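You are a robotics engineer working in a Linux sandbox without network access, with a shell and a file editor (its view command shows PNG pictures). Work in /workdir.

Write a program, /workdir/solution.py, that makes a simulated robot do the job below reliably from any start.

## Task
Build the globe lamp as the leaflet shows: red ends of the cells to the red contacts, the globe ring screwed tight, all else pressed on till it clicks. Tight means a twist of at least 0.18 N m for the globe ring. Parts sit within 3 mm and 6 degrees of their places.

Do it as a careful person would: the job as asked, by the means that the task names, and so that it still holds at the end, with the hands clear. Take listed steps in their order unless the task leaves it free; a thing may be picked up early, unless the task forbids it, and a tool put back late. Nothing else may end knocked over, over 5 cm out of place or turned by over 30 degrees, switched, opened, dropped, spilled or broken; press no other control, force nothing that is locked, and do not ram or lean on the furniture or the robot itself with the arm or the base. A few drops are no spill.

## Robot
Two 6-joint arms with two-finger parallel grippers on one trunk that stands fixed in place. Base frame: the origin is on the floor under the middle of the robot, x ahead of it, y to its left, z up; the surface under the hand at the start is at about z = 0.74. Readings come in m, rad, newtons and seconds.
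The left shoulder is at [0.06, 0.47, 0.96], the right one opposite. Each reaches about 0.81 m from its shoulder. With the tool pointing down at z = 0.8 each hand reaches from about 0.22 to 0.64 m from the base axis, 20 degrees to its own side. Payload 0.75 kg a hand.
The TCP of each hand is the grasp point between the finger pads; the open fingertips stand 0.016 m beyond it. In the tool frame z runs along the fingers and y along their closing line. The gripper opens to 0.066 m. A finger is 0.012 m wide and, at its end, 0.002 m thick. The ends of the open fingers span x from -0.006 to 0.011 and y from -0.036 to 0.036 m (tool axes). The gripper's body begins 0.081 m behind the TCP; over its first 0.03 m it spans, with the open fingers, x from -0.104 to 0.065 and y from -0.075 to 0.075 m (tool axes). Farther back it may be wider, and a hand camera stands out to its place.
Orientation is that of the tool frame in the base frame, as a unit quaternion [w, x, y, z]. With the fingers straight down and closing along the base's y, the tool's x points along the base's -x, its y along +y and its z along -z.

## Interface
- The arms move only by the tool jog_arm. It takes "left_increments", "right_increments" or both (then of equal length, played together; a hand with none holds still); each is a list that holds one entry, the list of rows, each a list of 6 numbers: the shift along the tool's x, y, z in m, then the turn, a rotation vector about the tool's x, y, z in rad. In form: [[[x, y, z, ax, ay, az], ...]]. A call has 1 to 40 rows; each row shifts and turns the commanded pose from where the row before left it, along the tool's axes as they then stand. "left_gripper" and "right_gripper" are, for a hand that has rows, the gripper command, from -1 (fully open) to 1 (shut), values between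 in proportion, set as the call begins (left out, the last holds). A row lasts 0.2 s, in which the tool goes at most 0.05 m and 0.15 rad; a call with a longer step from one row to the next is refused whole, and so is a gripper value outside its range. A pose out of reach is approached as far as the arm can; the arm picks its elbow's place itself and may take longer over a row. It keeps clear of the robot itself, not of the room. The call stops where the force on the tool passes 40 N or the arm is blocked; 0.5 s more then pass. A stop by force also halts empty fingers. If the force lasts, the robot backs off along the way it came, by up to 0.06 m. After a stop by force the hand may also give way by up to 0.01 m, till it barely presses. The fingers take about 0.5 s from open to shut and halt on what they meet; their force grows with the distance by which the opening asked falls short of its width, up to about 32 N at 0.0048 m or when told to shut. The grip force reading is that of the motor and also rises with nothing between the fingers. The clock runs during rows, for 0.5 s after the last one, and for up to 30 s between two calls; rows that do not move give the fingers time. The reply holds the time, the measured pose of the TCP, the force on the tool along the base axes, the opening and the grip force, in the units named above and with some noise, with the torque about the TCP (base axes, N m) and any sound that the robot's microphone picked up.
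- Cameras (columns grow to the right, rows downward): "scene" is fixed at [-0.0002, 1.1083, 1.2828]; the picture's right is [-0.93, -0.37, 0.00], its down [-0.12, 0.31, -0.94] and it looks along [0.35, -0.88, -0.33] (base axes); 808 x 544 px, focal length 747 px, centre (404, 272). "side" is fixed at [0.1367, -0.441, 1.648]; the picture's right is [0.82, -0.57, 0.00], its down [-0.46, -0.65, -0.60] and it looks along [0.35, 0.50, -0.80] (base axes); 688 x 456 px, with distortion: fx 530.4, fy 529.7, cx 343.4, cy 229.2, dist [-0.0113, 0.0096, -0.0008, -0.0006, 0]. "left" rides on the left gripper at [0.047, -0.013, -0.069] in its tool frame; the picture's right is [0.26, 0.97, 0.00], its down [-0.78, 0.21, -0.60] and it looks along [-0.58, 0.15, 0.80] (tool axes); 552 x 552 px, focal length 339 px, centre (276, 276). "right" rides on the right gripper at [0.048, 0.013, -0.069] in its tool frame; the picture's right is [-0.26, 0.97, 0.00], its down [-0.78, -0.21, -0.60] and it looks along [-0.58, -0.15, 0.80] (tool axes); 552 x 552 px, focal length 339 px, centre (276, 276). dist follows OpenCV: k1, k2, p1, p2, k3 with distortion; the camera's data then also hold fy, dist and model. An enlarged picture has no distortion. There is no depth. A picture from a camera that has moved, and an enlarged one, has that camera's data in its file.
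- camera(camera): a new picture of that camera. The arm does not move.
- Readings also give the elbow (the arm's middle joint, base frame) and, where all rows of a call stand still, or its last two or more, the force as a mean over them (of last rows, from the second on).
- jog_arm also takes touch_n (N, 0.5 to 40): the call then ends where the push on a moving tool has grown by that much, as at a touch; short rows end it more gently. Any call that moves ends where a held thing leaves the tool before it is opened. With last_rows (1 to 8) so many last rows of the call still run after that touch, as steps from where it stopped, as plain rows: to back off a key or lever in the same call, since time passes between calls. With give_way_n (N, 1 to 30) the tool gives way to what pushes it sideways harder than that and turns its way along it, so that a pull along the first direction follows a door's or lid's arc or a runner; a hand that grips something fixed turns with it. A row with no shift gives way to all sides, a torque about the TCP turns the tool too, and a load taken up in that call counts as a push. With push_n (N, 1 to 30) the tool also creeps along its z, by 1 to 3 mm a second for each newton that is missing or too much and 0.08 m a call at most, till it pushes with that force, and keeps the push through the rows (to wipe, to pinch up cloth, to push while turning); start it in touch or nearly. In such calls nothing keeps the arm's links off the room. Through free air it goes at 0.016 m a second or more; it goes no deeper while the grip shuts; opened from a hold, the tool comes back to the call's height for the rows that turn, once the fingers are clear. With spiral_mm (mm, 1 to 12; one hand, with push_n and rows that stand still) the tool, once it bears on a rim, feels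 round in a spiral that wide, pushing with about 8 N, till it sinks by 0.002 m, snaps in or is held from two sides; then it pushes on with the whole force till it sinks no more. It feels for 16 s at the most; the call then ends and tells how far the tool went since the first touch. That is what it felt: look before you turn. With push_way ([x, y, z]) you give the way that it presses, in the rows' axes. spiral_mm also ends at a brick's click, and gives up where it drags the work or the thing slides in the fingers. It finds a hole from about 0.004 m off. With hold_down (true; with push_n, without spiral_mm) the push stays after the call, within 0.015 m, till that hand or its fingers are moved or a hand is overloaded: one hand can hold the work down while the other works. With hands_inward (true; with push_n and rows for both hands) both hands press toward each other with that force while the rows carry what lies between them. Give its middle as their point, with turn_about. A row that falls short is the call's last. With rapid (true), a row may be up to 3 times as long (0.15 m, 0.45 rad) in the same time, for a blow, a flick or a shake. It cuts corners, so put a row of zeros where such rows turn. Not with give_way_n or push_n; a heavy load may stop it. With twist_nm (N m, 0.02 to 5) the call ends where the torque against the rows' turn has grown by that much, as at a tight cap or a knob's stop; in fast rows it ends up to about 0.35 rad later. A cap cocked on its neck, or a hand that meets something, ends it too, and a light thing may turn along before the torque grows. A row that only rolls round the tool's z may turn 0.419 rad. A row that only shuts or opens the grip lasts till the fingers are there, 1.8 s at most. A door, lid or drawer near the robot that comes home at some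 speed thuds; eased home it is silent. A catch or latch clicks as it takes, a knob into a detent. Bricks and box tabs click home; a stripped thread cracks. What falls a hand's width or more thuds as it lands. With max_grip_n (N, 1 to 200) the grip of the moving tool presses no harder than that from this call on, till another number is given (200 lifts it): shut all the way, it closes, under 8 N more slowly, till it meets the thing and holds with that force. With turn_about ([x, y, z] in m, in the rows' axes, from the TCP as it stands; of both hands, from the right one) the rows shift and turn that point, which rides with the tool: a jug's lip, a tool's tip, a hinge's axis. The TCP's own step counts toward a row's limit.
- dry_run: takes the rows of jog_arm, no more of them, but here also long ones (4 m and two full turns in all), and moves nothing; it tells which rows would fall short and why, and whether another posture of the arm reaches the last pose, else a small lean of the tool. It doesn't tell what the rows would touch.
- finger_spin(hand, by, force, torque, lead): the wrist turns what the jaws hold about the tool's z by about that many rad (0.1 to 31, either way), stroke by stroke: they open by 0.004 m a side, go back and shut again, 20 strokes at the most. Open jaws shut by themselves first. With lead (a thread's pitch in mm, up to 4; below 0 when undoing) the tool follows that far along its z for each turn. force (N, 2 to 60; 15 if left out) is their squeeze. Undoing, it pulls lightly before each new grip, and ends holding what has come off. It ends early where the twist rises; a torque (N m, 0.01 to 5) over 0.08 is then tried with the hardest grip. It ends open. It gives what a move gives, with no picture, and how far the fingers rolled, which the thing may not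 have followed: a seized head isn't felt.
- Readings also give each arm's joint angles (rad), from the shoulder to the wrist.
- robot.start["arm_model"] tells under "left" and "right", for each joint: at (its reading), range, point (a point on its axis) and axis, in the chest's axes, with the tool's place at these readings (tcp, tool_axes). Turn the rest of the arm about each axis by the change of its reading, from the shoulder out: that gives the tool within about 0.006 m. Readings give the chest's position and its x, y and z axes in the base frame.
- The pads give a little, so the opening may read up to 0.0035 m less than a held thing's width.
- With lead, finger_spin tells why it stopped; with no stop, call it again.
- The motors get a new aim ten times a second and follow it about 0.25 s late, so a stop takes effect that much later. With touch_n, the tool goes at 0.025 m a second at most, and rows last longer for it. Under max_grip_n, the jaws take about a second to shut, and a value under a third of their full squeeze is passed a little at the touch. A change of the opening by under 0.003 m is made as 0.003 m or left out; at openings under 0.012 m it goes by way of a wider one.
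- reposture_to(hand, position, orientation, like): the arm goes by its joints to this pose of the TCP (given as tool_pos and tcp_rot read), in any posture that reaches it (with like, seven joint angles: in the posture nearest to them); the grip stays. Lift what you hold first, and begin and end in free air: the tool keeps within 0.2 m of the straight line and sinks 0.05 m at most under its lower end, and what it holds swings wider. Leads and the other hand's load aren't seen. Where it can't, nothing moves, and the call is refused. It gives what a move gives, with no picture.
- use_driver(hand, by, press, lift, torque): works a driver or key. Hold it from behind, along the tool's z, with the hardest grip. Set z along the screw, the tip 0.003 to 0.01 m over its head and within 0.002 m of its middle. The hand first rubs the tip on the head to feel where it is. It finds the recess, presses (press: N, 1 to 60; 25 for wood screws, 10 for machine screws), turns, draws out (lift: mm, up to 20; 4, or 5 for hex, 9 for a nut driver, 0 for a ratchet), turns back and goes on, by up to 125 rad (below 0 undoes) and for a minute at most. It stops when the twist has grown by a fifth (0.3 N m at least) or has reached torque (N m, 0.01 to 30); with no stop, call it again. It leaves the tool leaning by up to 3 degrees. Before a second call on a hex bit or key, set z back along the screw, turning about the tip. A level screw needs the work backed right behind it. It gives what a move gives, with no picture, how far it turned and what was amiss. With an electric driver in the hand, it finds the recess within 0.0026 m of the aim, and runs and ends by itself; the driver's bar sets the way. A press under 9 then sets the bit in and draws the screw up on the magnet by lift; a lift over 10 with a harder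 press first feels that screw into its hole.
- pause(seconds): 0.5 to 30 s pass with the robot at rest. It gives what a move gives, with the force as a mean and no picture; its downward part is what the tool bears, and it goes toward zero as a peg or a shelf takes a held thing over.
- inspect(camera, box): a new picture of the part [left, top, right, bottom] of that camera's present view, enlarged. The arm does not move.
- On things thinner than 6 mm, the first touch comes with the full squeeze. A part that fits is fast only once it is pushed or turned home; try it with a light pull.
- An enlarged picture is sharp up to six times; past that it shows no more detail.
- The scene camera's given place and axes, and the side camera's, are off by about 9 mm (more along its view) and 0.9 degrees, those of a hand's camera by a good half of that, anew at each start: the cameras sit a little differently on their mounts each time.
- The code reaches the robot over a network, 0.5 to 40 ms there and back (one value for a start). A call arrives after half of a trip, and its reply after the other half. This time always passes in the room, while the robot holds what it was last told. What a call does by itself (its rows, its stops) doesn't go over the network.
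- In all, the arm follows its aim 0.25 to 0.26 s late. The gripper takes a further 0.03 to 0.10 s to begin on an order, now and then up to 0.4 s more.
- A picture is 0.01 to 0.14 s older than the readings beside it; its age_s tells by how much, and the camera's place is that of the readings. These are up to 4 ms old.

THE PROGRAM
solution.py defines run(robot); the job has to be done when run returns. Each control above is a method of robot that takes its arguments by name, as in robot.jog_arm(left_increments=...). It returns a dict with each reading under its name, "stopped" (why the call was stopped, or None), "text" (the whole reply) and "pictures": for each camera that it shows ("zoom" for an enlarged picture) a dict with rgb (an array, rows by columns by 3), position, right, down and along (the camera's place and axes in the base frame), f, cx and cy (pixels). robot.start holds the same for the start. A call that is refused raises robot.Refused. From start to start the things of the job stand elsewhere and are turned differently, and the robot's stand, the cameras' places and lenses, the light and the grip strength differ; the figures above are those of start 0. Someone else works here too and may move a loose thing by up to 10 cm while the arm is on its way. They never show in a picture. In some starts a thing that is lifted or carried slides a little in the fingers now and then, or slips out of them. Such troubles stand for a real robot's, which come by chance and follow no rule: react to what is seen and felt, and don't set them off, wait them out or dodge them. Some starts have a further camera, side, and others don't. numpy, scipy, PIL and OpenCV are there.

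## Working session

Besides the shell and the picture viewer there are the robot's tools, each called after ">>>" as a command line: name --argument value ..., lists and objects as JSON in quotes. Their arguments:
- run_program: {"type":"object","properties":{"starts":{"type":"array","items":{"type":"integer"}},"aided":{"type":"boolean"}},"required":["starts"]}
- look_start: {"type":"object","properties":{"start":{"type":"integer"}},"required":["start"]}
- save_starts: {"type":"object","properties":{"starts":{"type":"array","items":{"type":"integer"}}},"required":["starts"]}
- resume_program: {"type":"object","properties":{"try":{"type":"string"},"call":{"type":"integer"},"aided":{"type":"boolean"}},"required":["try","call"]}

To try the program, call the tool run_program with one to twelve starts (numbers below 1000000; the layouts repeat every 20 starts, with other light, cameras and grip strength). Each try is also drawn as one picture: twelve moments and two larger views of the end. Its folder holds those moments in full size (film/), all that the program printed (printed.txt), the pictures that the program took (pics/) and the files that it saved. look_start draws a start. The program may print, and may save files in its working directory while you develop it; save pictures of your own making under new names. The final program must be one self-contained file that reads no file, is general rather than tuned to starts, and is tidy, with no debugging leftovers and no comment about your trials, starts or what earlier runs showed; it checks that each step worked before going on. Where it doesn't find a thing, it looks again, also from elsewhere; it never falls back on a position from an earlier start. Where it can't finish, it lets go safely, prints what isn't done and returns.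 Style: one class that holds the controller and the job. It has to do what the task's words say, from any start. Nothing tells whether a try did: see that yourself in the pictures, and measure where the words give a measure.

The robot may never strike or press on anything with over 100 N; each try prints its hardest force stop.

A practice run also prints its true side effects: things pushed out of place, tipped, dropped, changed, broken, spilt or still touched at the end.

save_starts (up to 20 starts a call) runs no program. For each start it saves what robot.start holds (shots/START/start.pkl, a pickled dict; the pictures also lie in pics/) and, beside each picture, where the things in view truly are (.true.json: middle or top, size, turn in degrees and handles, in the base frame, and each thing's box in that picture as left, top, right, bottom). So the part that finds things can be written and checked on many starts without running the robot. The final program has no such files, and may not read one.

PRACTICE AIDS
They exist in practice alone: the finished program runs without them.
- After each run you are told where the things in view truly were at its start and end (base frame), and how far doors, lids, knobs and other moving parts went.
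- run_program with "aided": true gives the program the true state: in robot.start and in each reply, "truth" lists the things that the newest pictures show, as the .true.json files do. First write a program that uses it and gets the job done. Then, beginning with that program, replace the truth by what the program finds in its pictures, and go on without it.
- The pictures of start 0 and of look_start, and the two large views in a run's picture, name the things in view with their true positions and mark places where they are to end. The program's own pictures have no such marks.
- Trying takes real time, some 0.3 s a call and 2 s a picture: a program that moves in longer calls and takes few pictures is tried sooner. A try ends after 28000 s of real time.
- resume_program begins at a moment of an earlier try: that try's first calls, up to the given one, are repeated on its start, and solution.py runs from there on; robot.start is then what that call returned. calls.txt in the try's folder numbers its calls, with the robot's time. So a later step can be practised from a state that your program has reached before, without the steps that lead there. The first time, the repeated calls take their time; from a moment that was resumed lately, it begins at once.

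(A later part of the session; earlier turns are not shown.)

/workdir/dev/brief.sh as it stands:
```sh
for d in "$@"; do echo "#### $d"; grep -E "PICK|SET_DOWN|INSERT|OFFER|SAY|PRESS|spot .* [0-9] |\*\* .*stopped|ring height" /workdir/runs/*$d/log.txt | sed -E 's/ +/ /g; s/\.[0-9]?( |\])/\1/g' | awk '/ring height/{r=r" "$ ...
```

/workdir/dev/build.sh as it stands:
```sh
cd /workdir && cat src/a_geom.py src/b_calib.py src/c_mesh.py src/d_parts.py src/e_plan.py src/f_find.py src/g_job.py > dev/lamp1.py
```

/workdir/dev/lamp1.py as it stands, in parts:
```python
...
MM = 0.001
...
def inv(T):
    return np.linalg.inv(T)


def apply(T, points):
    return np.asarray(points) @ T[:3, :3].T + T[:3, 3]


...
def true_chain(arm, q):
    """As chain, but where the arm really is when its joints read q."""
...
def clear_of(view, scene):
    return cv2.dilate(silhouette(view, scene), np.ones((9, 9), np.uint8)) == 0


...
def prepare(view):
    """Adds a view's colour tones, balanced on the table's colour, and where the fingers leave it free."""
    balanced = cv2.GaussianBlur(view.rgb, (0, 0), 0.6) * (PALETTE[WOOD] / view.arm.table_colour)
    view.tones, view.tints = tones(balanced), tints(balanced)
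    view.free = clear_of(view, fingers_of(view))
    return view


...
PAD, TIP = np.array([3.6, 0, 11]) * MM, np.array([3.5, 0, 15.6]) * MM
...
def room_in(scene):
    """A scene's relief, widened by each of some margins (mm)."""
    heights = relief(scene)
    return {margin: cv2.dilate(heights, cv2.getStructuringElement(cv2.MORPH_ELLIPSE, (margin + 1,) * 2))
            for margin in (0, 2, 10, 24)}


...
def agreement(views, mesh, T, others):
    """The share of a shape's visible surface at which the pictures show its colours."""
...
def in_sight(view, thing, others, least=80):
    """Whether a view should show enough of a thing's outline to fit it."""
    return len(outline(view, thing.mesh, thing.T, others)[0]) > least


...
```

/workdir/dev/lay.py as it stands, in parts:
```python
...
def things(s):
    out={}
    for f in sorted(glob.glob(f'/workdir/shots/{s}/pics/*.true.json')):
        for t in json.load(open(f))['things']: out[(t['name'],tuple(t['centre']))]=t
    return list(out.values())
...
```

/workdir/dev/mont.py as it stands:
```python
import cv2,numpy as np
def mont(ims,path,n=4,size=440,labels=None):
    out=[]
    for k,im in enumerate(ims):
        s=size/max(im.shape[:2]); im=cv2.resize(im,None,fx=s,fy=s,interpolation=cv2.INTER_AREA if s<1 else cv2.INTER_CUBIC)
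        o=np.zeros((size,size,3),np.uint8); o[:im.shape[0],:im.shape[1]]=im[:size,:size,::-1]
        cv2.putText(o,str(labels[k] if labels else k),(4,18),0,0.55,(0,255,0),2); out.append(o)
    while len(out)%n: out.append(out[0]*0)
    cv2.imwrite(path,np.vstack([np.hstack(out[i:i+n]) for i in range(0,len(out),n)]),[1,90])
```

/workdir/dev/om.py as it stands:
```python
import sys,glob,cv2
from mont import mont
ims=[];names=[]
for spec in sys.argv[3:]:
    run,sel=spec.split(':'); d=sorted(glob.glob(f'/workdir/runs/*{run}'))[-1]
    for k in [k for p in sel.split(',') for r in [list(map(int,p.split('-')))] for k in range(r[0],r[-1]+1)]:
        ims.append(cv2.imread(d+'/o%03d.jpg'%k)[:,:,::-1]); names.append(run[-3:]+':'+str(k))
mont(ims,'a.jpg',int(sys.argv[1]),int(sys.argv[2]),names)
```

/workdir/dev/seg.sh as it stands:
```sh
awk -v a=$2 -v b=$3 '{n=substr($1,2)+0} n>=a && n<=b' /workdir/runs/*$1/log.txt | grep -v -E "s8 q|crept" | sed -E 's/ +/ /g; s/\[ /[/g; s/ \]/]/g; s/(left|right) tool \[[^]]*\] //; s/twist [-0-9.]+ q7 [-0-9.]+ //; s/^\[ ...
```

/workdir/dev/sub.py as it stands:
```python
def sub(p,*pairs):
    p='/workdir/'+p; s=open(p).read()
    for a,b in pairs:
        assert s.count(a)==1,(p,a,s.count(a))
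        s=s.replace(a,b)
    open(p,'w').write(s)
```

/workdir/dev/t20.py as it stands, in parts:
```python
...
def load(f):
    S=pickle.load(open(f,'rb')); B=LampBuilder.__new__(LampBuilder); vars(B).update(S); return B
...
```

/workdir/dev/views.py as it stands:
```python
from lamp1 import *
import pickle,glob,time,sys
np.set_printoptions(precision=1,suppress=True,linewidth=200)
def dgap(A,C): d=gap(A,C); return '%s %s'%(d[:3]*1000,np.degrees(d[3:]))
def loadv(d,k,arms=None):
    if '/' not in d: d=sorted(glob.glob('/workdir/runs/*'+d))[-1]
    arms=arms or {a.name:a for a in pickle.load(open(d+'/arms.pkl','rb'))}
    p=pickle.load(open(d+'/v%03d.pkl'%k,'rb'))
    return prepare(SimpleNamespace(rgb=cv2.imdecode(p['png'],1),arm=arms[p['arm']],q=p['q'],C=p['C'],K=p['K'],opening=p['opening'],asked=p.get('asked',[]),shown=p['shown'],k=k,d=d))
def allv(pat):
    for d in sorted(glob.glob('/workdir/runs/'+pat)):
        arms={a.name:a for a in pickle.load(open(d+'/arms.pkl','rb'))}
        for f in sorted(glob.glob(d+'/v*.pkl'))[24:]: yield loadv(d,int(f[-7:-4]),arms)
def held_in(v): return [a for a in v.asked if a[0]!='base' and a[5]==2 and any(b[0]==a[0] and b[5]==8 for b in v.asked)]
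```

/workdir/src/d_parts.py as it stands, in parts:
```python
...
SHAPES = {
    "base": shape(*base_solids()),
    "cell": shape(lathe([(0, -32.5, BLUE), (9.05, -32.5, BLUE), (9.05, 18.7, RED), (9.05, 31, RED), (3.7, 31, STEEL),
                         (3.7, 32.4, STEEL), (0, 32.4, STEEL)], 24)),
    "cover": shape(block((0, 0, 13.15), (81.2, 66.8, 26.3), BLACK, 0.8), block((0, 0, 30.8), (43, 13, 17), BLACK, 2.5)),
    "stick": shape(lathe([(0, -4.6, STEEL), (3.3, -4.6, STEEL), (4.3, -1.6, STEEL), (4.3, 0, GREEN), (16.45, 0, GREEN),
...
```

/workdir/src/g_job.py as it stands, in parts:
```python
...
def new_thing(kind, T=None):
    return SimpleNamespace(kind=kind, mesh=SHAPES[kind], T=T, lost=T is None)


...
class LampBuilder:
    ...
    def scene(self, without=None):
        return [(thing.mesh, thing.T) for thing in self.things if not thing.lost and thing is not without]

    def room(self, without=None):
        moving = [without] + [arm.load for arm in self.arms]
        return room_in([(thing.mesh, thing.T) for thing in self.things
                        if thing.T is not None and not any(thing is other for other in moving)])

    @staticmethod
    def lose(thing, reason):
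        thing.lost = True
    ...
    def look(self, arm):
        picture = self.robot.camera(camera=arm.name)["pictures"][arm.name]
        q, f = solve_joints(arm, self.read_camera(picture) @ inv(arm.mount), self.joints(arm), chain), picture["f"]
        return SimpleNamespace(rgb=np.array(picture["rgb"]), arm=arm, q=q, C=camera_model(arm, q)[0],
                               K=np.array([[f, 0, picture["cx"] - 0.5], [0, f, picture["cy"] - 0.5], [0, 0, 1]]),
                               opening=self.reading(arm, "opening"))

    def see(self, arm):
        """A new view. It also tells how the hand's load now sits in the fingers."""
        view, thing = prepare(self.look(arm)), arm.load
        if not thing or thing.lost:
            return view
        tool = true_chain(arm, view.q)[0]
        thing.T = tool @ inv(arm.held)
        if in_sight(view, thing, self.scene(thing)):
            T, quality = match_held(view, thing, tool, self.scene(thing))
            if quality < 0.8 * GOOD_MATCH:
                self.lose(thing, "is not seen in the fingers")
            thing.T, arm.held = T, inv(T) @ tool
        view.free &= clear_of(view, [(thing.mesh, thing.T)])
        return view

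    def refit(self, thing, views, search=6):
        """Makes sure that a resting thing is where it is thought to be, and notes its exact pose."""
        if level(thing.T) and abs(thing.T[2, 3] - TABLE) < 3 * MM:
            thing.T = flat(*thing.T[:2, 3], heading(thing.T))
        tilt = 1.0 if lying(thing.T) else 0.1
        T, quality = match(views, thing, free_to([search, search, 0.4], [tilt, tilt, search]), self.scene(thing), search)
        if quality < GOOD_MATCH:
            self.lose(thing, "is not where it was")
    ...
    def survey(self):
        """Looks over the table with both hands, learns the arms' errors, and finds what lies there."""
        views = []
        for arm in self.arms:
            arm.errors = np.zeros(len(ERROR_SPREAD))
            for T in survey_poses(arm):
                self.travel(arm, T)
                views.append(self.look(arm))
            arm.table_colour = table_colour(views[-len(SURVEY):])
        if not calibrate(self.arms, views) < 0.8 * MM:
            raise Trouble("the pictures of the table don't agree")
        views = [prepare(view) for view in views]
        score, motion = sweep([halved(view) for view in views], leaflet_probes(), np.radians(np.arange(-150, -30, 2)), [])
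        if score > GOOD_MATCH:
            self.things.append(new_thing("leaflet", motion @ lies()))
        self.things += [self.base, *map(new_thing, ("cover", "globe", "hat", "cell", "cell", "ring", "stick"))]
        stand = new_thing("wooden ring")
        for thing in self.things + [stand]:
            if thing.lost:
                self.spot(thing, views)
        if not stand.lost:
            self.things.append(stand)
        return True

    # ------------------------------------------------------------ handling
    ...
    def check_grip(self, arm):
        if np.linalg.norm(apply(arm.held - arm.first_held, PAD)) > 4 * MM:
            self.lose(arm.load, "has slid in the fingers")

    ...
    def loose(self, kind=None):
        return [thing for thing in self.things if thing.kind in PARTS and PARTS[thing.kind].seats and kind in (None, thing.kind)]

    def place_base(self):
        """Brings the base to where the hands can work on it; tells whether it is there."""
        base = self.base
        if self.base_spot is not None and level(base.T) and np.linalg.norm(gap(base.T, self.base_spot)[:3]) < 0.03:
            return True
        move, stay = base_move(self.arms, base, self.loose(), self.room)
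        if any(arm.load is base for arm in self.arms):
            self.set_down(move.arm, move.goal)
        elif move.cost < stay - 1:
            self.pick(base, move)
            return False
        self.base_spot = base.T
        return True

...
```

```bash
cd /workdir/dev; cat > p.py <<'E'
from sub import sub
sub('src/g_job.py',
('''    def see(self, arm):
        """A new view. It also tells how the hand's load now sits in the fingers."""
        view, thing = prepare(self.look(arm)), arm.load
        if not thing or thing.lost:
            return view
        tool = true_chain(arm, view.q)[0]
        thing.T = tool @ inv(arm.held)
''','''    def see(self, arm):
        """A new view, in which the hand's load and the things on the table are checked."""
        view = prepare(self.look(arm))
        if arm.load and not arm.load.lost:
            self.see_load(arm, view)
        self.notice_missing([view])
        return view

    def see_load(self, arm, view):
        """Notes how the load now sits in the fingers, and what it hides."""
        thing, tool = arm.load, true_chain(arm, view.q)[0]
        thing.T = tool @ inv(arm.held)
'''),
('''        view.free &= clear_of(view, [(thing.mesh, thing.T)])
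        return view
''','''        view.free &= clear_of(view, [(thing.mesh, thing.T)])

    def notice_missing(self, views):
        """Marks as lost each resting part that is gone from the newest view of its place."""
        for thing in self.loose():
            if not thing.lost and not self.holder(thing):
                others = self.scene(thing)
                view = next((view for view in views[::-1] if in_sight(view, thing, others)), None)
                thing.lost = view is not None and agreement([view], thing.mesh, thing.T, others) < 0.12
'''),
('''    def room(self, without=None):
        moving = [without] + [arm.load for arm in self.arms]
        return room_in([(thing.mesh, thing.T) for thing in self.things
                        if thing.T is not None and not any(thing is other for other in moving)])
''','''    def room(self, without=None):
        return room_in([(thing.mesh, thing.T) for thing in self.things
                        if thing.T is not None and thing is not without and not self.holder(thing)])

    def holder(self, thing):
        return next((arm for arm in self.arms if arm.load is thing), None)
'''),
('''            self.things.append(stand)
        return True''','''            self.things.append(stand)
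        self.notice_missing(views)
        return True'''),
('''        if any(arm.load is base for arm in self.arms):''','''        if self.holder(base):'''),
('''        if np.linalg.norm(apply(arm.held - arm.first_held, PAD)) > 4 * MM:
            self.lose''','''        """Gives up a grip in which the load has slid; each new grip on it is allowed a little more."""
        if np.linalg.norm(apply(arm.held - arm.first_held, PAD)) > (4 + 1.5 * arm.load.slides) * MM:
            arm.load.slides += 1
            self.lose'''),
('''T=T, lost=T is None)''','''T=T, lost=T is None, slides=0)'''),
)
E
python3 p.py; sh build.sh
cat > t24.py <<'E'
from views import *
order=['cell','cell','cover','stick','globe','ring','tighten','hat']
for d in sorted(glob.glob('/workdir/runs/'+sys.argv[1])):
    arms={a.name:a for a in pickle.load(open(d+'/arms.pkl','rb'))}
    st=[pickle.load(open(f,'rb')) for f in sorted(glob.glob(d+'/state*.pkl'),key=lambda f:int(f.split('state')[-1][:-4]))][1:]
    n=len(glob.glob(d+'/v*.pkl')); R={}
    for i,s in enumerate(st):
        for k in range(s['k']+1 if i else 1,(st[i+1]['k'] if i+1<len(st) else n)+1):
            v=loadv(d,k,arms)
            if k>24: v.free&=clear_of(v,[(SHAPES[kind],x[0]) for kind,x in v.shown.items()])
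            for t in s['things']:
                if t.kind in ('base',order[i] if k>24 else '','leaflet','cell rest','wooden ring') or t.lost: continue
                others=[(o.mesh,o.T) for o in s['things'] if o is not t and o.T is not None]
                if in_sight(v,t,others): R.setdefault(t.kind,[]).append((k,agreement([v],t.mesh,t.T,others)))
    print(d[-7:],sum(map(len,R.values())),' | '.join(kind+' '+' '.join('%d:%.2f'%(k,a) for k,a in x if a<0.4) for kind,x in R.items() if min(a for k,a in x)<0.4),flush=True)
E
(python3 t24.py '03[13]_*' > o1.txt &  python3 t24.py '03[45]_*' > o2.txt; wait); cat o1.txt o2.txt
```

```text
start34 69 
start43 59 
start44 56 
start45 91 globe 10:0.00 18:0.00 22:0.00 35:0.14 42:0.00 43:0.00 44:0.00 46:0.31 49:0.14
start46 65 
start47 74 
start47 72 
start49 51 
start53 81 
start57 94 
start58 64 
start59 56 
start57 66 
start61 61 hat 71:0.20
start62 71 
start68 73 
start70 53 
start78 74 
start61 64 
start68 56 
start78 61 
start79 64 
start80 53 
start81 60 
```

>>> run_program --starts '[82,83,84,85,86,87]'

```text
start 82: the program ran to its end; ended at 1020 s after 525 calls; force stops 3, the hardest at 40 N; side effects: none; picture: runs/036_start82/film.png
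truly, at the start (base frame, m): lamp base middle [0.487, -0.21, 0.761], turned 5.0 degrees; lamp globe middle [0.344, -0.127, 0.78], turned 131.0 degrees; lamp cell middle [0.547, -0.368, 0.757], turned -67.0 degrees; lamp cell middle [0.587, -0.351, 0.757], turned -67.0 degrees; cell cover middle [0.536, -0.519, 0.759], turned -101.0 degrees; light stick middle [0.521, -0.101, 0.753], turned 103.0 degrees; globe ring middle [0.326, 0.163, 0.749], turned -108.0 degrees; lamp hat middle [0.551, 0.077, 0.756], turned 122.0 degrees; wooden ring middle [0.465, 0.005, 0.745], turned -96.0 degrees; cell rest middle [0.566, -0.36, 0.746], turned -67.0 degrees
truly, at the end (base frame, m): lamp base middle [0.375, -0.259, 0.761], turned 34.0 degrees; lamp globe middle [0.337, -0.285, 0.819], turned 139.0 degrees; lamp cell middle [0.397, -0.223, 0.776], turned 34.0 degrees; lamp cell middle [0.416, -0.252, 0.776], turned 34.0 degrees; cell cover middle [0.406, -0.238, 0.784], turned -146.0 degrees; light stick middle [0.333, -0.286, 0.79], turned -68.0 degrees; globe ring middle [0.399, 0.408, 0.769], turned -99.0 degrees; lamp hat middle [0.551, 0.077, 0.756], turned 122.0 degrees; cell rest middle [0.567, -0.36, 0.746], turned -67.0 degrees
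Trouble: the stick has slid in the fingers
Trouble: the ring doesn't enter its seat
Trouble: the ring is out of the hands' reach
Trouble: stopped in row 2 (right hand): the force on the tool passed its limit at 40 N (the readings are from after the stop); the commanded pose is now the measured one
Trouble: stopped in row 2 (right hand): the force on the tool passed its limit at 40 N (the readings are from after the stop); the commanded pose is now the measured one
Trouble: the ring is not where it was
Trouble: the ring is not where it was
Trouble: the ring was missed
Not done: the globe ring, tightening the ring, the hat
calls 525 pics 121 real 1776 cpu 158 rss 467

start 83: the program ran to its end; ended at 929 s after 501 calls; force stops 0; side effects: none; picture: runs/036_start83/film.png
truly, at the start (base frame, m): lamp base middle [0.36, 0.245, 0.761], turned 22.0 degrees; lamp globe middle [0.579, 0.102, 0.78], turned -63.0 degrees; lamp cell middle [0.311, -0.158, 0.757], turned -55.0 degrees; lamp cell middle [0.347, -0.133, 0.757], turned -55.0 degrees; cell cover middle [0.596, -0.125, 0.759], turned 178.0 degrees; light stick middle [0.505, -0.153, 0.753], turned 3.0 degrees; globe ring middle [0.308, -0.015, 0.749], turned 69.0 degrees; lamp hat middle [0.482, -0.048, 0.756], turned -38.0 degrees; cell rest middle [0.328, -0.146, 0.746], turned -55.0 degrees; wooden ring middle [0.448, 0.099, 0.745], turned -93.0 degrees
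truly, at the end (base frame, m): lamp base middle [0.326, 0.156, 0.761], turned -118.0 degrees; lamp globe middle [0.35, 0.2, 0.817], turned -44.0 degrees; lamp cell middle [0.324, 0.114, 0.776], turned -118.0 degrees; lamp cell middle [0.294, 0.13, 0.776], turned -118.0 degrees; cell cover middle [0.309, 0.122, 0.784], turned -118.0 degrees; light stick middle [0.35, 0.2, 0.79], turned 66.0 degrees; globe ring middle [0.35, 0.2, 0.779], turned 86.0 degrees; lamp hat middle [0.35, 0.2, 0.865], turned -115.0 degrees; cell rest middle [0.328, -0.146, 0.746], turned -55.0 degrees
The lamp is built.
calls 501 pics 94 real 1701 cpu 196 rss 457

start 84: the program ran to its end; ended at 859 s after 472 calls; force stops 0; side effects: none; picture: runs/036_start84/film.png
truly, at the start (base frame, m): lamp base middle [0.511, -0.004, 0.761], turned -77.0 degrees; lamp globe middle [0.387, 0.229, 0.78], turned -110.0 degrees; lamp cell middle [0.544, -0.19, 0.757], turned -54.0 degrees; lamp cell middle [0.579, -0.165, 0.757], turned -54.0 degrees; cell cover middle [0.407, -0.062, 0.759], turned 7.0 degrees; light stick middle [0.617, 0.05, 0.753], turned -147.0 degrees; globe ring middle [0.614, 0.348, 0.749], turned 46.0 degrees; lamp hat middle [0.54, 0.246, 0.756], turned -136.0 degrees; wooden ring middle [0.436, 0.168, 0.745], turned -76.0 degrees; cell rest middle [0.56, -0.179, 0.746], turned -54.0 degrees
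truly, at the end (base frame, m): lamp base middle [0.288, -0.02, 0.761], turned -90.0 degrees; lamp globe middle [0.289, 0.03, 0.817], turned -132.0 degrees; lamp cell middle [0.306, -0.058, 0.776], turned -90.0 degrees; lamp cell middle [0.272, -0.058, 0.776], turned -91.0 degrees; cell cover middle [0.289, -0.058, 0.784], turned 90.0 degrees; light stick middle [0.289, 0.03, 0.791], turned 53.0 degrees; globe ring middle [0.289, 0.03, 0.779], turned -7.0 degrees; lamp hat middle [0.289, 0.03, 0.865], turned -89.0 degrees
The lamp is built.
calls 472 pics 88 real 1528 cpu 178 rss 457

start 85: the program ran to its end; ended at 694 s after 380 calls; force stops 0; side effects: none; picture: runs/036_start85/film.png
truly, at the start (base frame, m): lamp base middle [0.543, -0.01, 0.761], turned 44.0 degrees; lamp globe middle [0.3, 0.079, 0.78], turned 46.0 degrees; lamp cell middle [0.439, -0.186, 0.757], turned -99.0 degrees; lamp cell middle [0.482, -0.193, 0.757], turned -99.0 degrees; cell cover middle [0.367, -0.022, 0.759], turned -64.0 degrees; light stick middle [0.56, 0.17, 0.753], turned -77.0 degrees; globe ring middle [0.527, 0.284, 0.749], turned 88.0 degrees; lamp hat middle [0.412, 0.274, 0.756], turned 114.0 degrees; cell rest middle [0.459, -0.189, 0.746], turned -99.0 degrees; wooden ring middle [0.423, 0.166, 0.745], turned -86.0 degrees
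truly, at the end (base frame, m): lamp base middle [0.306, -0.232, 0.761], turned -91.0 degrees; lamp globe middle [0.299, 0.08, 0.78], turned 46.0 degrees; lamp cell middle [0.289, -0.27, 0.776], turned -90.0 degrees; lamp cell middle [0.323, -0.27, 0.776], turned -91.0 degrees; cell cover middle [0.306, -0.27, 0.784], turned -91.0 degrees; light stick middle [0.307, -0.181, 0.791], turned 80.0 degrees; globe ring middle [0.527, 0.284, 0.749], turned 88.0 degrees; lamp hat middle [0.412, 0.274, 0.756], turned 114.0 degrees; wooden ring middle [0.423, 0.166, 0.745], turned -86.0 degrees
Trouble: the base is not where it was
Trouble: the base is not where it was
Trouble: the base is not where it was
Trouble: the base is not where it was
Trouble: the base is not where it was
Trouble: the base is not where it was
Trouble: the base is not where it was
Not done: the globe, the globe ring, tightening the ring, the hat
calls 380 pics 96 real 1241 cpu 136 rss 457

start 86: the program ran to its end; ended at 823 s after 450 calls; force stops 0; side effects: none; picture: runs/036_start86/film.png
truly, at the start (base frame, m): lamp base middle [0.454, 0.006, 0.761], turned -119.0 degrees; lamp globe middle [0.708, 0.207, 0.78], turned -108.0 degrees; lamp cell middle [0.438, -0.155, 0.757], turned -109.0 degrees; lamp cell middle [0.48, -0.17, 0.757], turned -109.0 degrees; cell cover middle [0.588, -0.328, 0.759], turned 62.0 degrees; light stick middle [0.588, 0.024, 0.753], turned 78.0 degrees; globe ring middle [0.506, 0.303, 0.749], turned 106.0 degrees; lamp hat middle [0.596, 0.28, 0.756], turned -47.0 degrees; cell rest middle [0.457, -0.162, 0.746], turned -109.0 degrees; wooden ring middle [0.493, 0.174, 0.745], turned -91.0 degrees
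truly, at the end (base frame, m): lamp base middle [0.305, 0.011, 0.761], turned -87.0 degrees; lamp globe middle [0.304, 0.061, 0.817], turned -171.0 degrees; lamp cell middle [0.325, -0.026, 0.776], turned -86.0 degrees; lamp cell middle [0.291, -0.028, 0.776], turned -86.0 degrees; cell cover middle [0.308, -0.027, 0.784], turned 94.0 degrees; light stick middle [0.303, 0.061, 0.79], turned 66.0 degrees; globe ring middle [0.303, 0.061, 0.779], turned 66.0 degrees; lamp hat middle [0.304, 0.061, 0.865], turned -87.0 degrees
Trouble: the base is not where it was
The lamp is built.
calls 450 pics 87 real 1444 cpu 175 rss 456

start 87: the program ran to its end; ended at 829 s after 457 calls; force stops 0; side effects: none; picture: runs/036_start87/film.png
truly, at the start (base frame, m): lamp base middle [0.505, 0.023, 0.761], turned -95.0 degrees; lamp globe middle [0.332, 0.336, 0.78], turned 120.0 degrees; lamp cell middle [0.385, -0.163, 0.757], turned -105.0 degrees; lamp cell middle [0.428, -0.174, 0.757], turned -105.0 degrees; cell cover middle [0.525, -0.156, 0.759], turned -62.0 degrees; light stick middle [0.38, 0.039, 0.753], turned -8.0 degrees; globe ring middle [0.626, 0.106, 0.749], turned -16.0 degrees; lamp hat middle [0.326, 0.21, 0.756], turned 19.0 degrees; cell rest middle [0.405, -0.168, 0.746], turned -105.0 degrees; wooden ring middle [0.477, 0.191, 0.745], turned -95.0 degrees
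truly, at the end (base frame, m): lamp base middle [0.286, -0.019, 0.761], turned -87.0 degrees; lamp globe middle [0.285, 0.03, 0.817], turned 83.0 degrees; lamp cell middle [0.306, -0.056, 0.776], turned -86.0 degrees; lamp cell middle [0.272, -0.058, 0.776], turned -87.0 degrees; cell cover middle [0.289, -0.057, 0.784], turned -87.0 degrees; light stick middle [0.285, 0.03, 0.791], turned -70.0 degrees; globe ring middle [0.284, 0.031, 0.779], turned -75.0 degrees; lamp hat middle [0.285, 0.03, 0.865], turned 91.0 degrees; cell rest middle [0.408, -0.169, 0.746], turned -105.0 degrees
The lamp is built.
calls 457 pics 90 real 1516 cpu 178 rss 457
```

```bash
cd /workdir/dev; sh brief.sh 036_start82 | tail -n +12; sh brief.sh 036_start85 | tail -n +12 | head -20
```

```text
[176 318] OFFER 0 clicked
[181 326] PICK stick right cost 4 w 17 lean 16>16 [ 510 -112 16] tilt 100 yaw 44 -> [ 435 -350 16] tilt 100 yaw -60.0
[192 340] SET_DOWN stick right lean 15 [ 435 -350 16] tilt 100 yaw -60.0
[200 358] PICK stick right cost 2 w 17 lean 40>61 [ 438 -349 16] tilt 100 yaw -61 -> [ 341 -276 29] tilt 0 yaw 135.1
[212 374] INSERT stick right lean 61 [ 341 -276 29] tilt 0 yaw 135.1
[218 391] SAY Trouble: the stick has slid in the fingers
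[219 393] SET_DOWN stick right lean 43 [ 437 -349 17 ] tilt 101 yaw -62.0
[228 414] PICK stick right cost 2 w 17 lean 40>61 [ 437 -349 17 ] tilt 101 yaw -62 -> [ 341 -276 30] tilt 0 yaw 135.3
[238 425] INSERT stick right lean 61 [ 341 -276 30] tilt 0 yaw 135.3
[253 453] OFFER -0 clicked
[258 458] PICK globe right cost 0 w 42 lean 0>0 [ 347 -125 0] tilt 0 yaw -58 -> [ 340 -276 37] tilt 0 yaw -60.1
[268 475] INSERT globe right lean 0 [ 340 -276 37] tilt 0 yaw -60.1
[290 504] OFFER 1 
[296 515] PICK ring left cost 2 w 58 lean 8>8 [328 164 0] tilt 0 yaw -8 -> [310 0 0] tilt 0 yaw -30.0
[311 536] SET_DOWN ring left lean 8 [310 0 0] tilt 0 yaw 30.0
[319 549] PICK ring right cost 0 w 58 lean 8>8 [314 -1 -0] tilt 0 yaw 31 -> [ 341 -276 35] tilt 0 yaw -29.7
[338 576] INSERT ring right lean 8 [ 341 -276 35] tilt 0 yaw -14.7
[359 608] OFFER 60 
[394 674] OFFER -6 
[399 708] SAY Trouble: the ring doesn't enter its seat
[399 708] SAY Trouble: the ring is out of the hands' reach
[400 710] SET_DOWN ring right lean 27 [314 -1 0] tilt 0 yaw 28.9
[408 723] PICK ring right cost 0 w 58 lean 8>8 [321 3 0] tilt 0 yaw 30 -> [ 340 -276 35] tilt 0 yaw 0.3
[419 738] INSERT ring right lean 8 [ 340 -276 35] tilt 0 yaw 0.3
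[426 758] ** jog_arm {'stopped in row 2 (right hand)': 'the force on the tool passed its limit at 40 N (the readings are from after the stop); the com
[426 759] SAY Trouble: stopped in row 2 (right hand): the force on the tool passed its limit at 40 N (the readings are from after the stop); the comma
[426 759] INSERT ring right lean 14 [ 337 -284 35] tilt 0 yaw 3.8
[434 782] ** jog_arm {'stopped in row 2 (right hand)': 'the force on the tool passed its limit at 40 N (the readings are from after the stop); the com
[434 783] SAY Trouble: stopped in row 2 (right hand): the force on the tool passed its limit at 40 N (the readings are from after the stop); the comma
[434 783] SET_DOWN ring right lean 22 [335 -25 0] tilt 0 yaw 30.0
[443 840] ** jog_arm {'right hand out of reach, approached as far as the arm can': 'row 7 (row 7: joint 2 at its end (1 is at the shoulder); short by 
[447 846] SAY Trouble: the ring is not where it was
[454 869] spot ring 3 LOST
[466 896] spot ring 8 [235 -69 0] tilt 0 yaw -59.7
[466 896] PICK ring right cost 1 w 58 lean 8>8 [235 -69 0] tilt 0 yaw -59 -> [ 337 -284 35] tilt 0 yaw 153.7
[470 909] SAY Trouble: the ring is not where it was
[477 929] spot ring 3 LOST
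[489 956] spot ring 8 [227 13 0] tilt 0 yaw 32.3
[489 956] PICK ring left cost 2 w 58 lean 16>16 [227 13 0] tilt 0 yaw 32 -> [310 -25 0] tilt 0 yaw 120.0
[502 976] SET_DOWN ring left lean 16 [310 -25 0] tilt 0 yaw 120.0
[510 992] PICK ring right cost 0 w 58 lean 8>8 [311 -26 0] tilt 0 yaw 121 -> [ 337 -284 35] tilt 0 yaw 63.7
[522 1013] SAY Trouble: the ring was missed
[525 1020] SAY Not done: the globe ring, tightening the ring, the hat
[187 325] OFFER -0 clicked
[192 332] PICK stick left cost 3 w 17 lean 48>53 [574 191 16] tilt 100 yaw -133 -> [ 308 -174 29] tilt 0 yaw -89.2
[211 360] INSERT stick left lean 52 [ 308 -174 29] tilt 0 yaw -89.2
[240 400] OFFER 4 
[261 424] OFFER 4 
[274 440] OFFER -0 clicked
[279 448] PICK globe right cost 0 w 42 lean 24>24 [301 83 0] tilt 0 yaw 3 -> [ 311 -178 36] tilt 0 yaw 134.7
[293 473] INSERT globe right lean 24 [ 311 -178 36] tilt 0 yaw 134.7
[298 488] SAY Trouble: the base is not where it was
[304 502] spot base 3 [ 310 -228 -0 ] tilt 1 yaw -90.4
[304 502] INSERT globe right lean 23 [ 310 -177 36] tilt 1 yaw 59.6
[306 508] SAY Trouble: the base is not where it was
[312 520] spot base 3 LOST
[324 562] spot base 8 [ 311 -228 -0] tilt 0 yaw -90.5
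[324 562] INSERT globe right lean 23 [ 311 -178 36] tilt 0 yaw 104.5
[330 580] SAY Trouble: the base is not where it was
[336 593] spot base 3 [ 310 -228 -0 ] tilt 0 yaw -90.2
[336 593] INSERT globe right lean 24 [ 310 -177 36] tilt 0 yaw 89.8
[338 600] SAY Trouble: the base is not where it was
[344 612] spot base 3 [ 310 -227 0 ] tilt 0 yaw -90.3
```

```bash
cd /workdir/dev; sh seg.sh 036_start82 268 400 | cut -c1-110
```

```text
268 held globe pic [70] q 0.99 [0.1 -0.2 0.3] [0.1 0.1 0.2] slid 0.4
268 INSERT globe right lean 0 [340.9 -276.2 37.4] tilt 0.1 yaw -60.1
270 held globe pic [71] q 0.99 [-0.1 -0.1 -0.] [-0.1 0.1 0.2] slid 0.4
270 match base pic [71] s6 q 0.99 col 0.98 [-0. 0.1 -0.8] [0. -0. 0.3]
273 held globe pic [72] q 0.99 [-0.1 -0. 0.] [0. -0. 0.1] slid 0.5
273 match base pic [72] s2 q 0.99 col 0.98 [0. -0. -0.7] [0. -0. 0.]
282 settle 8 [-0.1 -0. -1.] [-0. -0.3 -0.1]
282 bear 14 F [-5. -2.9 3.2] open 40.6 [-0.1 -0. 6.5] [-0. -0.3 -0.1]
283 . F [2.7 1.3 9.7] open 40.6 [1.4 1.4 5.9] [0.3 -0.7 0.1]
284 . F [-5. -4.6 1.9] open 40.6 [-1.3 -0.6 4.9] [-0.2 0. 0.1]
285 . F [7. 4.2 -6.8] open 40.6 [0.2 0.5 6.2] [0.1 -0.4 0.2]
286 . F [-4.8 -0.7 5.7] open 40.5 [-0.4 -1.1 1.9] [-0.1 0.1 -0.2]
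287 . F [-3.1 -2.6 4.8] open 40.5 [-0.1 -0.9 1.4] [-0.1 -0. -0.3]
288 . F [-0.2 -2.9 11.2] open 40.5 [0.1 -0.4 1.3] [-0.1 -0.2 -0.3]
289 . F [-3. -3.6 14.9] open 40.5 [0.1 -0.4 1.2] [-0.1 -0.1 -0.2]
290 OFFER 1.2 
291 held globe pic [73] q 0.99 [-0.1 0. 0.2] [0.2 0.1 0.] slid 0.6
295 match base pic [74] s3 q 0.93 col 0.92 [-0.2 -0.3 -0.7] [0. -0. 0.1]
295 match globe pic [74] s3 q 0.98 col 0.99 [0.1 -0. 0.9] [-0. 0. 0.5]
296 ========== mount ('ring',) checkpoint 296
296 PICK ring left cost 2.0 w 58 lean 8>8 [328.7 164.5 0.4] tilt 0.3 yaw -8.1 -> [310. 0. 0.] tilt 0.0 yaw -30
300 match ring pic [75] s6 q 0.68 col 0.86 [0.3 -0.1 0.2] [-0. 0. -0.6]
302 match ring pic [76] s2 q 0.64 col 0.88 [-0.1 -0.2 0.4] [-0. 0. 0.3]
308 settle 4 [0.3 -0.5 0.1] [-0.5 -0. -0.1]
309 shut F [0.1 -2.6 -1.7] open 57.4
311 held ring pic [77] q 0.87 [-0.1 0.3 0.2] [-0.5 -0.2 0.3] slid 0.5
311 SET_DOWN ring left lean 8 [310. 0. 0.] tilt 0.0 yaw 30.0
313 held ring pic [78] q 0.74 [0.2 -0.1 -0.3] [-0.2 -0.5 0.3] slid 0.3
319 match ring pic [79] s6 q 0.64 col 0.83 [4.5 -1.9 -0.1] [0. -0. 1.]
319 PICK ring right cost 0.4 w 58 lean 8>8 [314.5 -1.9 -0.1] tilt 0.0 yaw 31.0 -> [341. -276.8 35.5] tilt 0.0 
323 match ring pic [80] s6 q 0.70 col 0.89 [-0.3 0.3 0.2] [-0. 0. -1.4]
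325 match ring pic [81] s2 q 0.70 col 0.89 [0.3 0.2 0.4] [0. -0. -0.7]
335 settle 8 [-1.8 1.3 -1.5] [-0.2 0.2 0.]
336 shut F [4. 6.3 -0.5] open 57.8
338 held ring pic [82] q 0.82 [0.3 0.4 0.5] [0.3 0.3 -0.4] slid 0.7
338 INSERT ring right lean 8 [341. -276.8 35.5] tilt 0.0 yaw -14.7
340 held ring pic [83] q 0.84 [0.1 0. -0.2] [-0.1 -0.4 -0.4] slid 0.6
340 match base pic [83] s6 q 0.98 col 0.97 [0.1 0.2 -0.2] [0. 0.1 -0.]
343 held ring pic [84] q 0.84 [0. -0. -0.] [0. -0.1 -0.4] slid 0.6
343 match base pic [84] s2 q 0.98 col 0.96 [-0.2 0.1 -0.7] [0.1 0.1 0.1]
352 settle 8 [-0.2 -0.6 2.] [0.3 -0.1 0.1]
352 bear 14 F [7.1 3.7 -5.4] open 57.8 [-0.2 -0.6 72.] [0.3 -0.1 0.1]
353 . F [-3.2 -3.4 4.3] open 57.8 [-1.5 -0.6 67.1] [-0. 0.4 0.1]
354 . F [-1.3 -0.4 5.4] open 57.8 [0.7 1. 67.2] [0.4 -0.1 -0.]
355 . F [-1.6 -2.1 11.] open 57.8 [0.5 0.9 65.7] [0.3 -0. 0.3]
356 . F [-4.1 -1.6 7.9] open 57.8 [0.5 0.3 64.7] [0.1 0.1 -0.3]
357 . F [-0.8 0.5 12.] open 57.6 [0.6 -0.2 63.1] [-0.1 0.2 -0.2]
358 . F [-1.6 -3.2 23.5] open 57.5 [3.2 0.9 60.4] [0.3 -0.6 -0.3]
359 OFFER 60.4 
361 held ring pic [85] q 0.96 [-2.4 -2.5 2.8] [-16.4 14.9 -0.2] slid 1.8
361 match base pic [85] s2 q 0.97 col 0.93 [-0.1 -0.1 -0.9] [0.1 0. -0.]
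366 settle 3 [0.1 0.5 0.5] [-0.1 -0.2 0.2]
366 bear 14 F [6. 4.2 -8.1] open 57.4 [0.1 0.5 70.5] [-0.1 -0.2 0.2]
367 . F [-0.8 -1.5 4.9] open 57.4 [-1.1 0.2 64.7] [-0.6 0.3 0.5]
368 . F [2. -2.7 5.2] open 57.4 [1. 0.3 64.9] [-0.5 -0.1 -0.4]
369 . F [1.8 0.9 4.8] open 57.4 [0.7 -0.4 61.8] [-0.1 -0.1 -0.2]
370 . F [3.3 -0.9 3.5] open 57.4 [1.2 -1.1 52.] [-0.1 -0.1 -0.1]
371 . F [2.4 -0.2 2.3] open 57.4 [-0.2 0.9 41.7] [-0.2 0.2 0.3]
372 . F [-1.7 -1.4 2.1] open 57.4 [0.3 -2. 31.4] [-0.2 -0.1 -0.1]
373 . F [1.4 0. 1.4] open 57.4 [0.9 -0.8 21.] [0.2 -0.4 -0.3]
374 . F [-2.3 -2.4 1.9] open 57.4 [-1.7 -0.2 16.] [-0.2 0.2 0.]
375 . F [-9.8 -5.2 4.3] open 57.4 [1. 1.3 15.] [-0.3 0.6 -0.1]
376 . F [9.9 7.1 -5.5] open 57.4 [2.8 1.8 19.1] [0.4 -0.9 0.2]
377 . F [-1. 1.3 1.] open 57.4 [0.1 -0. 15.] [0. -0.2 0.2]
378 . F [0.5 2.4 2.6] open 57.4 [-0.3 -1.3 10.5] [-0.1 0.2 -0.3]
379 . F [-7.2 -3.3 3.3] open 57.4 [0.8 -0.7 10.9] [0.2 0. -0.4]
380 . F [-11. -4.1 4.1] open 57.4 [-1.1 0.6 7.8] [0.2 0.6 -0.]
381 . F [-7.8 -3.7 2.4] open 57.4 [-0.6 -0.5 7.6] [-0.7 -0.1 2.]
382 . F [-6.8 -3.1 3.] open 57.4 [1.2 -0.3 8.4] [0.2 0.3 0.]
383 . F [1.6 1.6 6.3] open 57.4 [1.9 -0.4 7.9] [-1.1 -1.4 3.5]
384 . F [7. 6.7 0.7] open 57.4 [-0.4 -1. 6.7] [-0.6 -0.5 2.1]
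385 . F [2.9 1.4 2.7] open 57.4 [-2. -1.6 6.] [-1. -0.3 2.9]
386 . F [3.5 -1.7 6.] open 57.5 [-3.4 -1.9 2.5] [-2.7 -1.6 7.]
387 . F [-11. -7.4 11.1] open 57.5 [-2.5 -1.7 0.4] [-2.6 -1.5 6.7]
388 . F [-10.6 -7.7 8.8] open 57.3 [-2.4 -1.7 0.4] [-3.2 -1.6 8.]
389 . F [-0.7 2.3 10.8] open 57.4 [-2.3 0.5 0.8] [-4.1 -3.3 12.5]
390 . F [5.4 9.8 7.7] open 57.5 [-1.7 -0.8 -0.6] [-3.7 -3. 11.5]
391 . F [10.9 7.7 -5.1] open 57.5 [-5.6 -6.1 -0.8] [-4.2 -2.6 11.1]
392 . F [-6.3 -7.9 12.6] open 57.3 [-3.8 -4.8 -6.2] [-5.2 -3.1 12.8]
393 . F [-6.7 -8. 14.4] open 56.9 [-3.8 -4.9 -6.6] [-5.3 -3.2 13.1]
394 OFFER -6.6 
395 held ring pic [86] q 0.64 [-2. -1.3 8.] [4.7 2.7 0.2] slid 10.3
399 SAY Trouble: the ring doesn't enter its seat
399 LOSE ring is out of the hands' reach
399 SAY Trouble: the ring is out of the hands' reach
400 shut F [-1.2 -0.5 -10.9] open 56.8
400 SET_DOWN ring right lean 27 [314.4 -1.4 0.4] tilt 0.0 yaw 28.9
```

```bash
cd /workdir/dev; sh seg.sh 036_start85 274 340 | grep -v "^[0-9]* \. "; grep "match base" ../runs/036_start85/log.txt | head -22 | sed -E 's/ +/ /g' | cut -c1-100
```

```text
274 OFFER -0.0 clicked
278 match base pic [57] s3 q 0.88 col 0.78 [0.9 -2. -0.5] [-0.1 0. -0.2]
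278 match stick pic [57] s3 q 0.58 col 0.75 [0.2 1. 0.8] [-0.3 -1.6 0.5]
279 ========== mount ('globe',) checkpoint 279
279 PICK globe right cost 0.9 w 42 lean 24>24 [301.2 83.3 0.2] tilt 0.1 yaw 3.7 -> [311. -178.4 36.6] tilt 0.1 yaw 134.7
283 match globe pic [58] s6 q 0.99 col 0.99 [-0.2 -0.1 -0.3] [0.1 0. -1.9]
285 match globe pic [59] s2 q 1.00 col 0.99 [0.2 0.1 -0.1] [0.1 0. -0.2]
290 settle 3 [-0.3 -0.7 -1.5] [-0.5 0.5 0.1]
291 shut F [-1.4 1.1 0.2] open 40.5
293 held globe pic [60] q 0.99 [0.5 -0.6 0.2] [0.1 -0.7 -0.5] slid 0.7
293 INSERT globe right lean 24 [311. -178.4 36.6] tilt 0.1 yaw 134.7
295 held globe pic [61] q 0.99 [-0.1 0. -0.] [-0. 0.1 -0.1] slid 0.7
295 match base pic [61] s6 q 0.62 col 0.78 [-2.8 1.8 -0.4] [-0.1 -0.1 -2.4]
298 held globe pic [62] q 0.99 [0.1 0. 0.] [0. -0.1 -0.] slid 0.8
298 match base pic [62] s2 q 0.33 col 0.78 [-0.1 0.4 -0.2] [-0. -0. 0.1]
298 LOSE base is not where it was
298 SAY Trouble: the base is not where it was
300 held globe pic [63] q 0.98 [0. 0. 0.] [0.1 -0. -0.1] slid 0.8
302 held globe pic [64] q 0.99 [-0. -0. -0.] [-0. 0. 0.1] slid 0.7
304 held globe pic [65] q 0.99 [0. -0. -0.] [0. -0. 0.1] slid 0.8
304 spot base 3 [310.6 -228.2 -0.] tilt 1.1 yaw -90.4
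304 INSERT globe right lean 23 [310.9 -177.4 36.1] tilt 1.1 yaw 59.6
306 held globe pic [66] q 1.00 [-0. -0. -0.] [-0. 0. 0.] slid 0.8
306 match base pic [66] s6 q 0.42 col 0.67 [0.2 1.4 -0.1] [-0.1 -0. 0.7]
306 LOSE base is not where it was
306 SAY Trouble: the base is not where it was
308 held globe pic [67] q 0.99 [0. 0. 0.] [0. -0. -0.1] slid 0.8
310 held globe pic [68] q 0.98 [-0. -0. -0.] [-0. 0. 0.] slid 0.8
312 held globe pic [69] q 0.99 [0. -0. 0.] [0. -0. 0.] slid 0.8
312 spot base 3 LOST
315 held globe pic [70] q 0.98 [-0. 0. 0.] [-0. -0. 0.] slid 0.8
317 held globe pic [71] q 1.00 [0. -0. -0.] [-0. 0. 0.] slid 0.8
319 held globe pic [72] q 0.99 [-0. -0. 0.] [0. -0. -0.] slid 0.8
321 held globe pic [73] q 0.96 [-0.4 0. 0.5] [0.1 0.2 0.2] slid 1.2
324 spot base 8 [311.2 -228.3 -0.5] tilt 0.5 yaw -90.5
324 INSERT globe right lean 23 [311.4 -178.1 36.4] tilt 0.5 yaw 104.5
327 held globe pic [75] q 0.98 [-0. -0.1 -0.7] [-0.2 -0.2 0.] slid 0.7
327 match base pic [75] s6 q 0.60 col 0.83 [-0.9 2. -0.] [-0. -0.1 0.7]
330 held globe pic [76] q 1.00 [0. 0. -0.] [0. -0. 0.1] slid 0.8
330 match base pic [76] s2 q 0.41 col 0.63 [0.1 -0.1 -0.2] [-0. -0. -0.1]
330 LOSE base is not where it was
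330 SAY Trouble: the base is not where it was
332 held globe pic [77] q 0.98 [0. -0. 0.] [0. -0. -0.1] slid 0.8
334 held globe pic [78] q 0.98 [-0. -0. -0.] [-0. 0.1 0.1] slid 0.8
336 held globe pic [79] q 1.00 [0. -0. -0.] [0. -0. -0.] slid 0.8
336 spot base 3 [310.6 -228. -0.] tilt 0.8 yaw -90.2
336 INSERT globe right lean 24 [310.8 -177.5 36.4] tilt 0.8 yaw 89.8
338 held globe pic [80] q 0.99 [-0. -0. -0.] [-0. 0. 0.] slid 0.8
338 match base pic [80] s6 q 0.43 col 0.75 [0.1 0.7 -0.] [-0. -0. -0.2]
338 LOSE base is not where it was
338 SAY Trouble: the base is not where it was
340 held globe pic [81] q 0.99 [0. 0. 0.] [0. -0. -0.] slid 0.8
[55 156] match base pic [25] s6 q 0.96 col 0.96 [ 0.3 -0.2 -0.6] [ 0. -0. -0.2]
[57 158] match base pic [26] s2 q 0.95 col 0.95 [ 0.1 0.3 -0.6] [ 0. -0. 0.]
[78 190] match base pic [29] s6 q 0.86 col 0.78 [-2.1 -1.2 -0.4] [-0. -0. 0.2]
[94 212] match base pic [33] s6 q 0.91 col 0.91 [-0. 0.5 0. ] [-0. -0. -0.]
[97 215] match base pic [34] s2 q 0.87 col 0.89 [ 0.3 0.2 -0.3] [ 0. -0.1 -0. ]
[118 237] match base pic [35] s3 q 0.91 col 0.88 [ 0.2 0.4 -0.1] [0. 0. 0.4]
[133 257] match base pic [39] s6 q 0.82 col 0.93 [-0.4 -0.3 -0.4] [0.2 0. 0.1]
[136 261] match base pic [40] s2 q 0.82 col 0.93 [ 0.2 0.3 -0.4] [0.2 0.1 0. ]
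[150 275] match base pic [41] s3 q 0.86 col 0.95 [ 0.2 0.1 -0.3] [ 0.1 0. -0.1]
[168 304] match base pic [46, 47] s6 q 0.84 col 0.90 [-0.4 -0.1 -0.1] [-0. -0. -0.1]
[191 328] match base pic [49] s3 q 0.97 col 0.95 [ 0.8 0.8 -0.7] [0. 0. 0.4]
[213 368] match base pic [53] s6 q 0.90 col 0.81 [-0.2 -1.2 -0.3] [ 0. 0.1 -0.3]
[216 374] match base pic [54] s2 q 0.89 col 0.80 [-0.3 -0.1 -0.4] [0. 0.1 0. ]
[242 401] match base pic [55] s2 q 0.89 col 0.80 [ 1.4 -1.2 -0.1] [ 0. 0.1 -0.6]
[263 426] match base pic [56] s2 q 0.89 col 0.80 [ 0.2 0.4 -0.1] [ 0. 0.1 -0.1]
[278 445] match base pic [57] s3 q 0.88 col 0.78 [ 0.9 -2. -0.5] [-0.1 0. -0.2]
[295 482] match base pic [61] s6 q 0.62 col 0.78 [-2.8 1.8 -0.4] [-0.1 -0.1 -2.4]
[298 488] match base pic [62] s2 q 0.33 col 0.78 [-0.1 0.4 -0.2] [-0. -0. 0.1]
[306 508] match base pic [66] s6 q 0.42 col 0.67 [ 0.2 1.4 -0.1] [-0.1 -0. 0.7]
[327 575] match base pic [75] s6 q 0.60 col 0.83 [-0.9 2. -0. ] [-0. -0.1 0.7]
[330 580] match base pic [76] s2 q 0.41 col 0.63 [ 0.1 -0.1 -0.2] [-0. -0. -0.1]
[338 600] match base pic [80] s6 q 0.43 col 0.75 [ 0.1 0.7 -0. ] [-0. -0. -0.2]
```

```bash
cd /workdir/dev; python3 om.py 3 440 036_start85:61-62 036_start85:66-66 036_start82:84-86
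```

```text
(no output)
```

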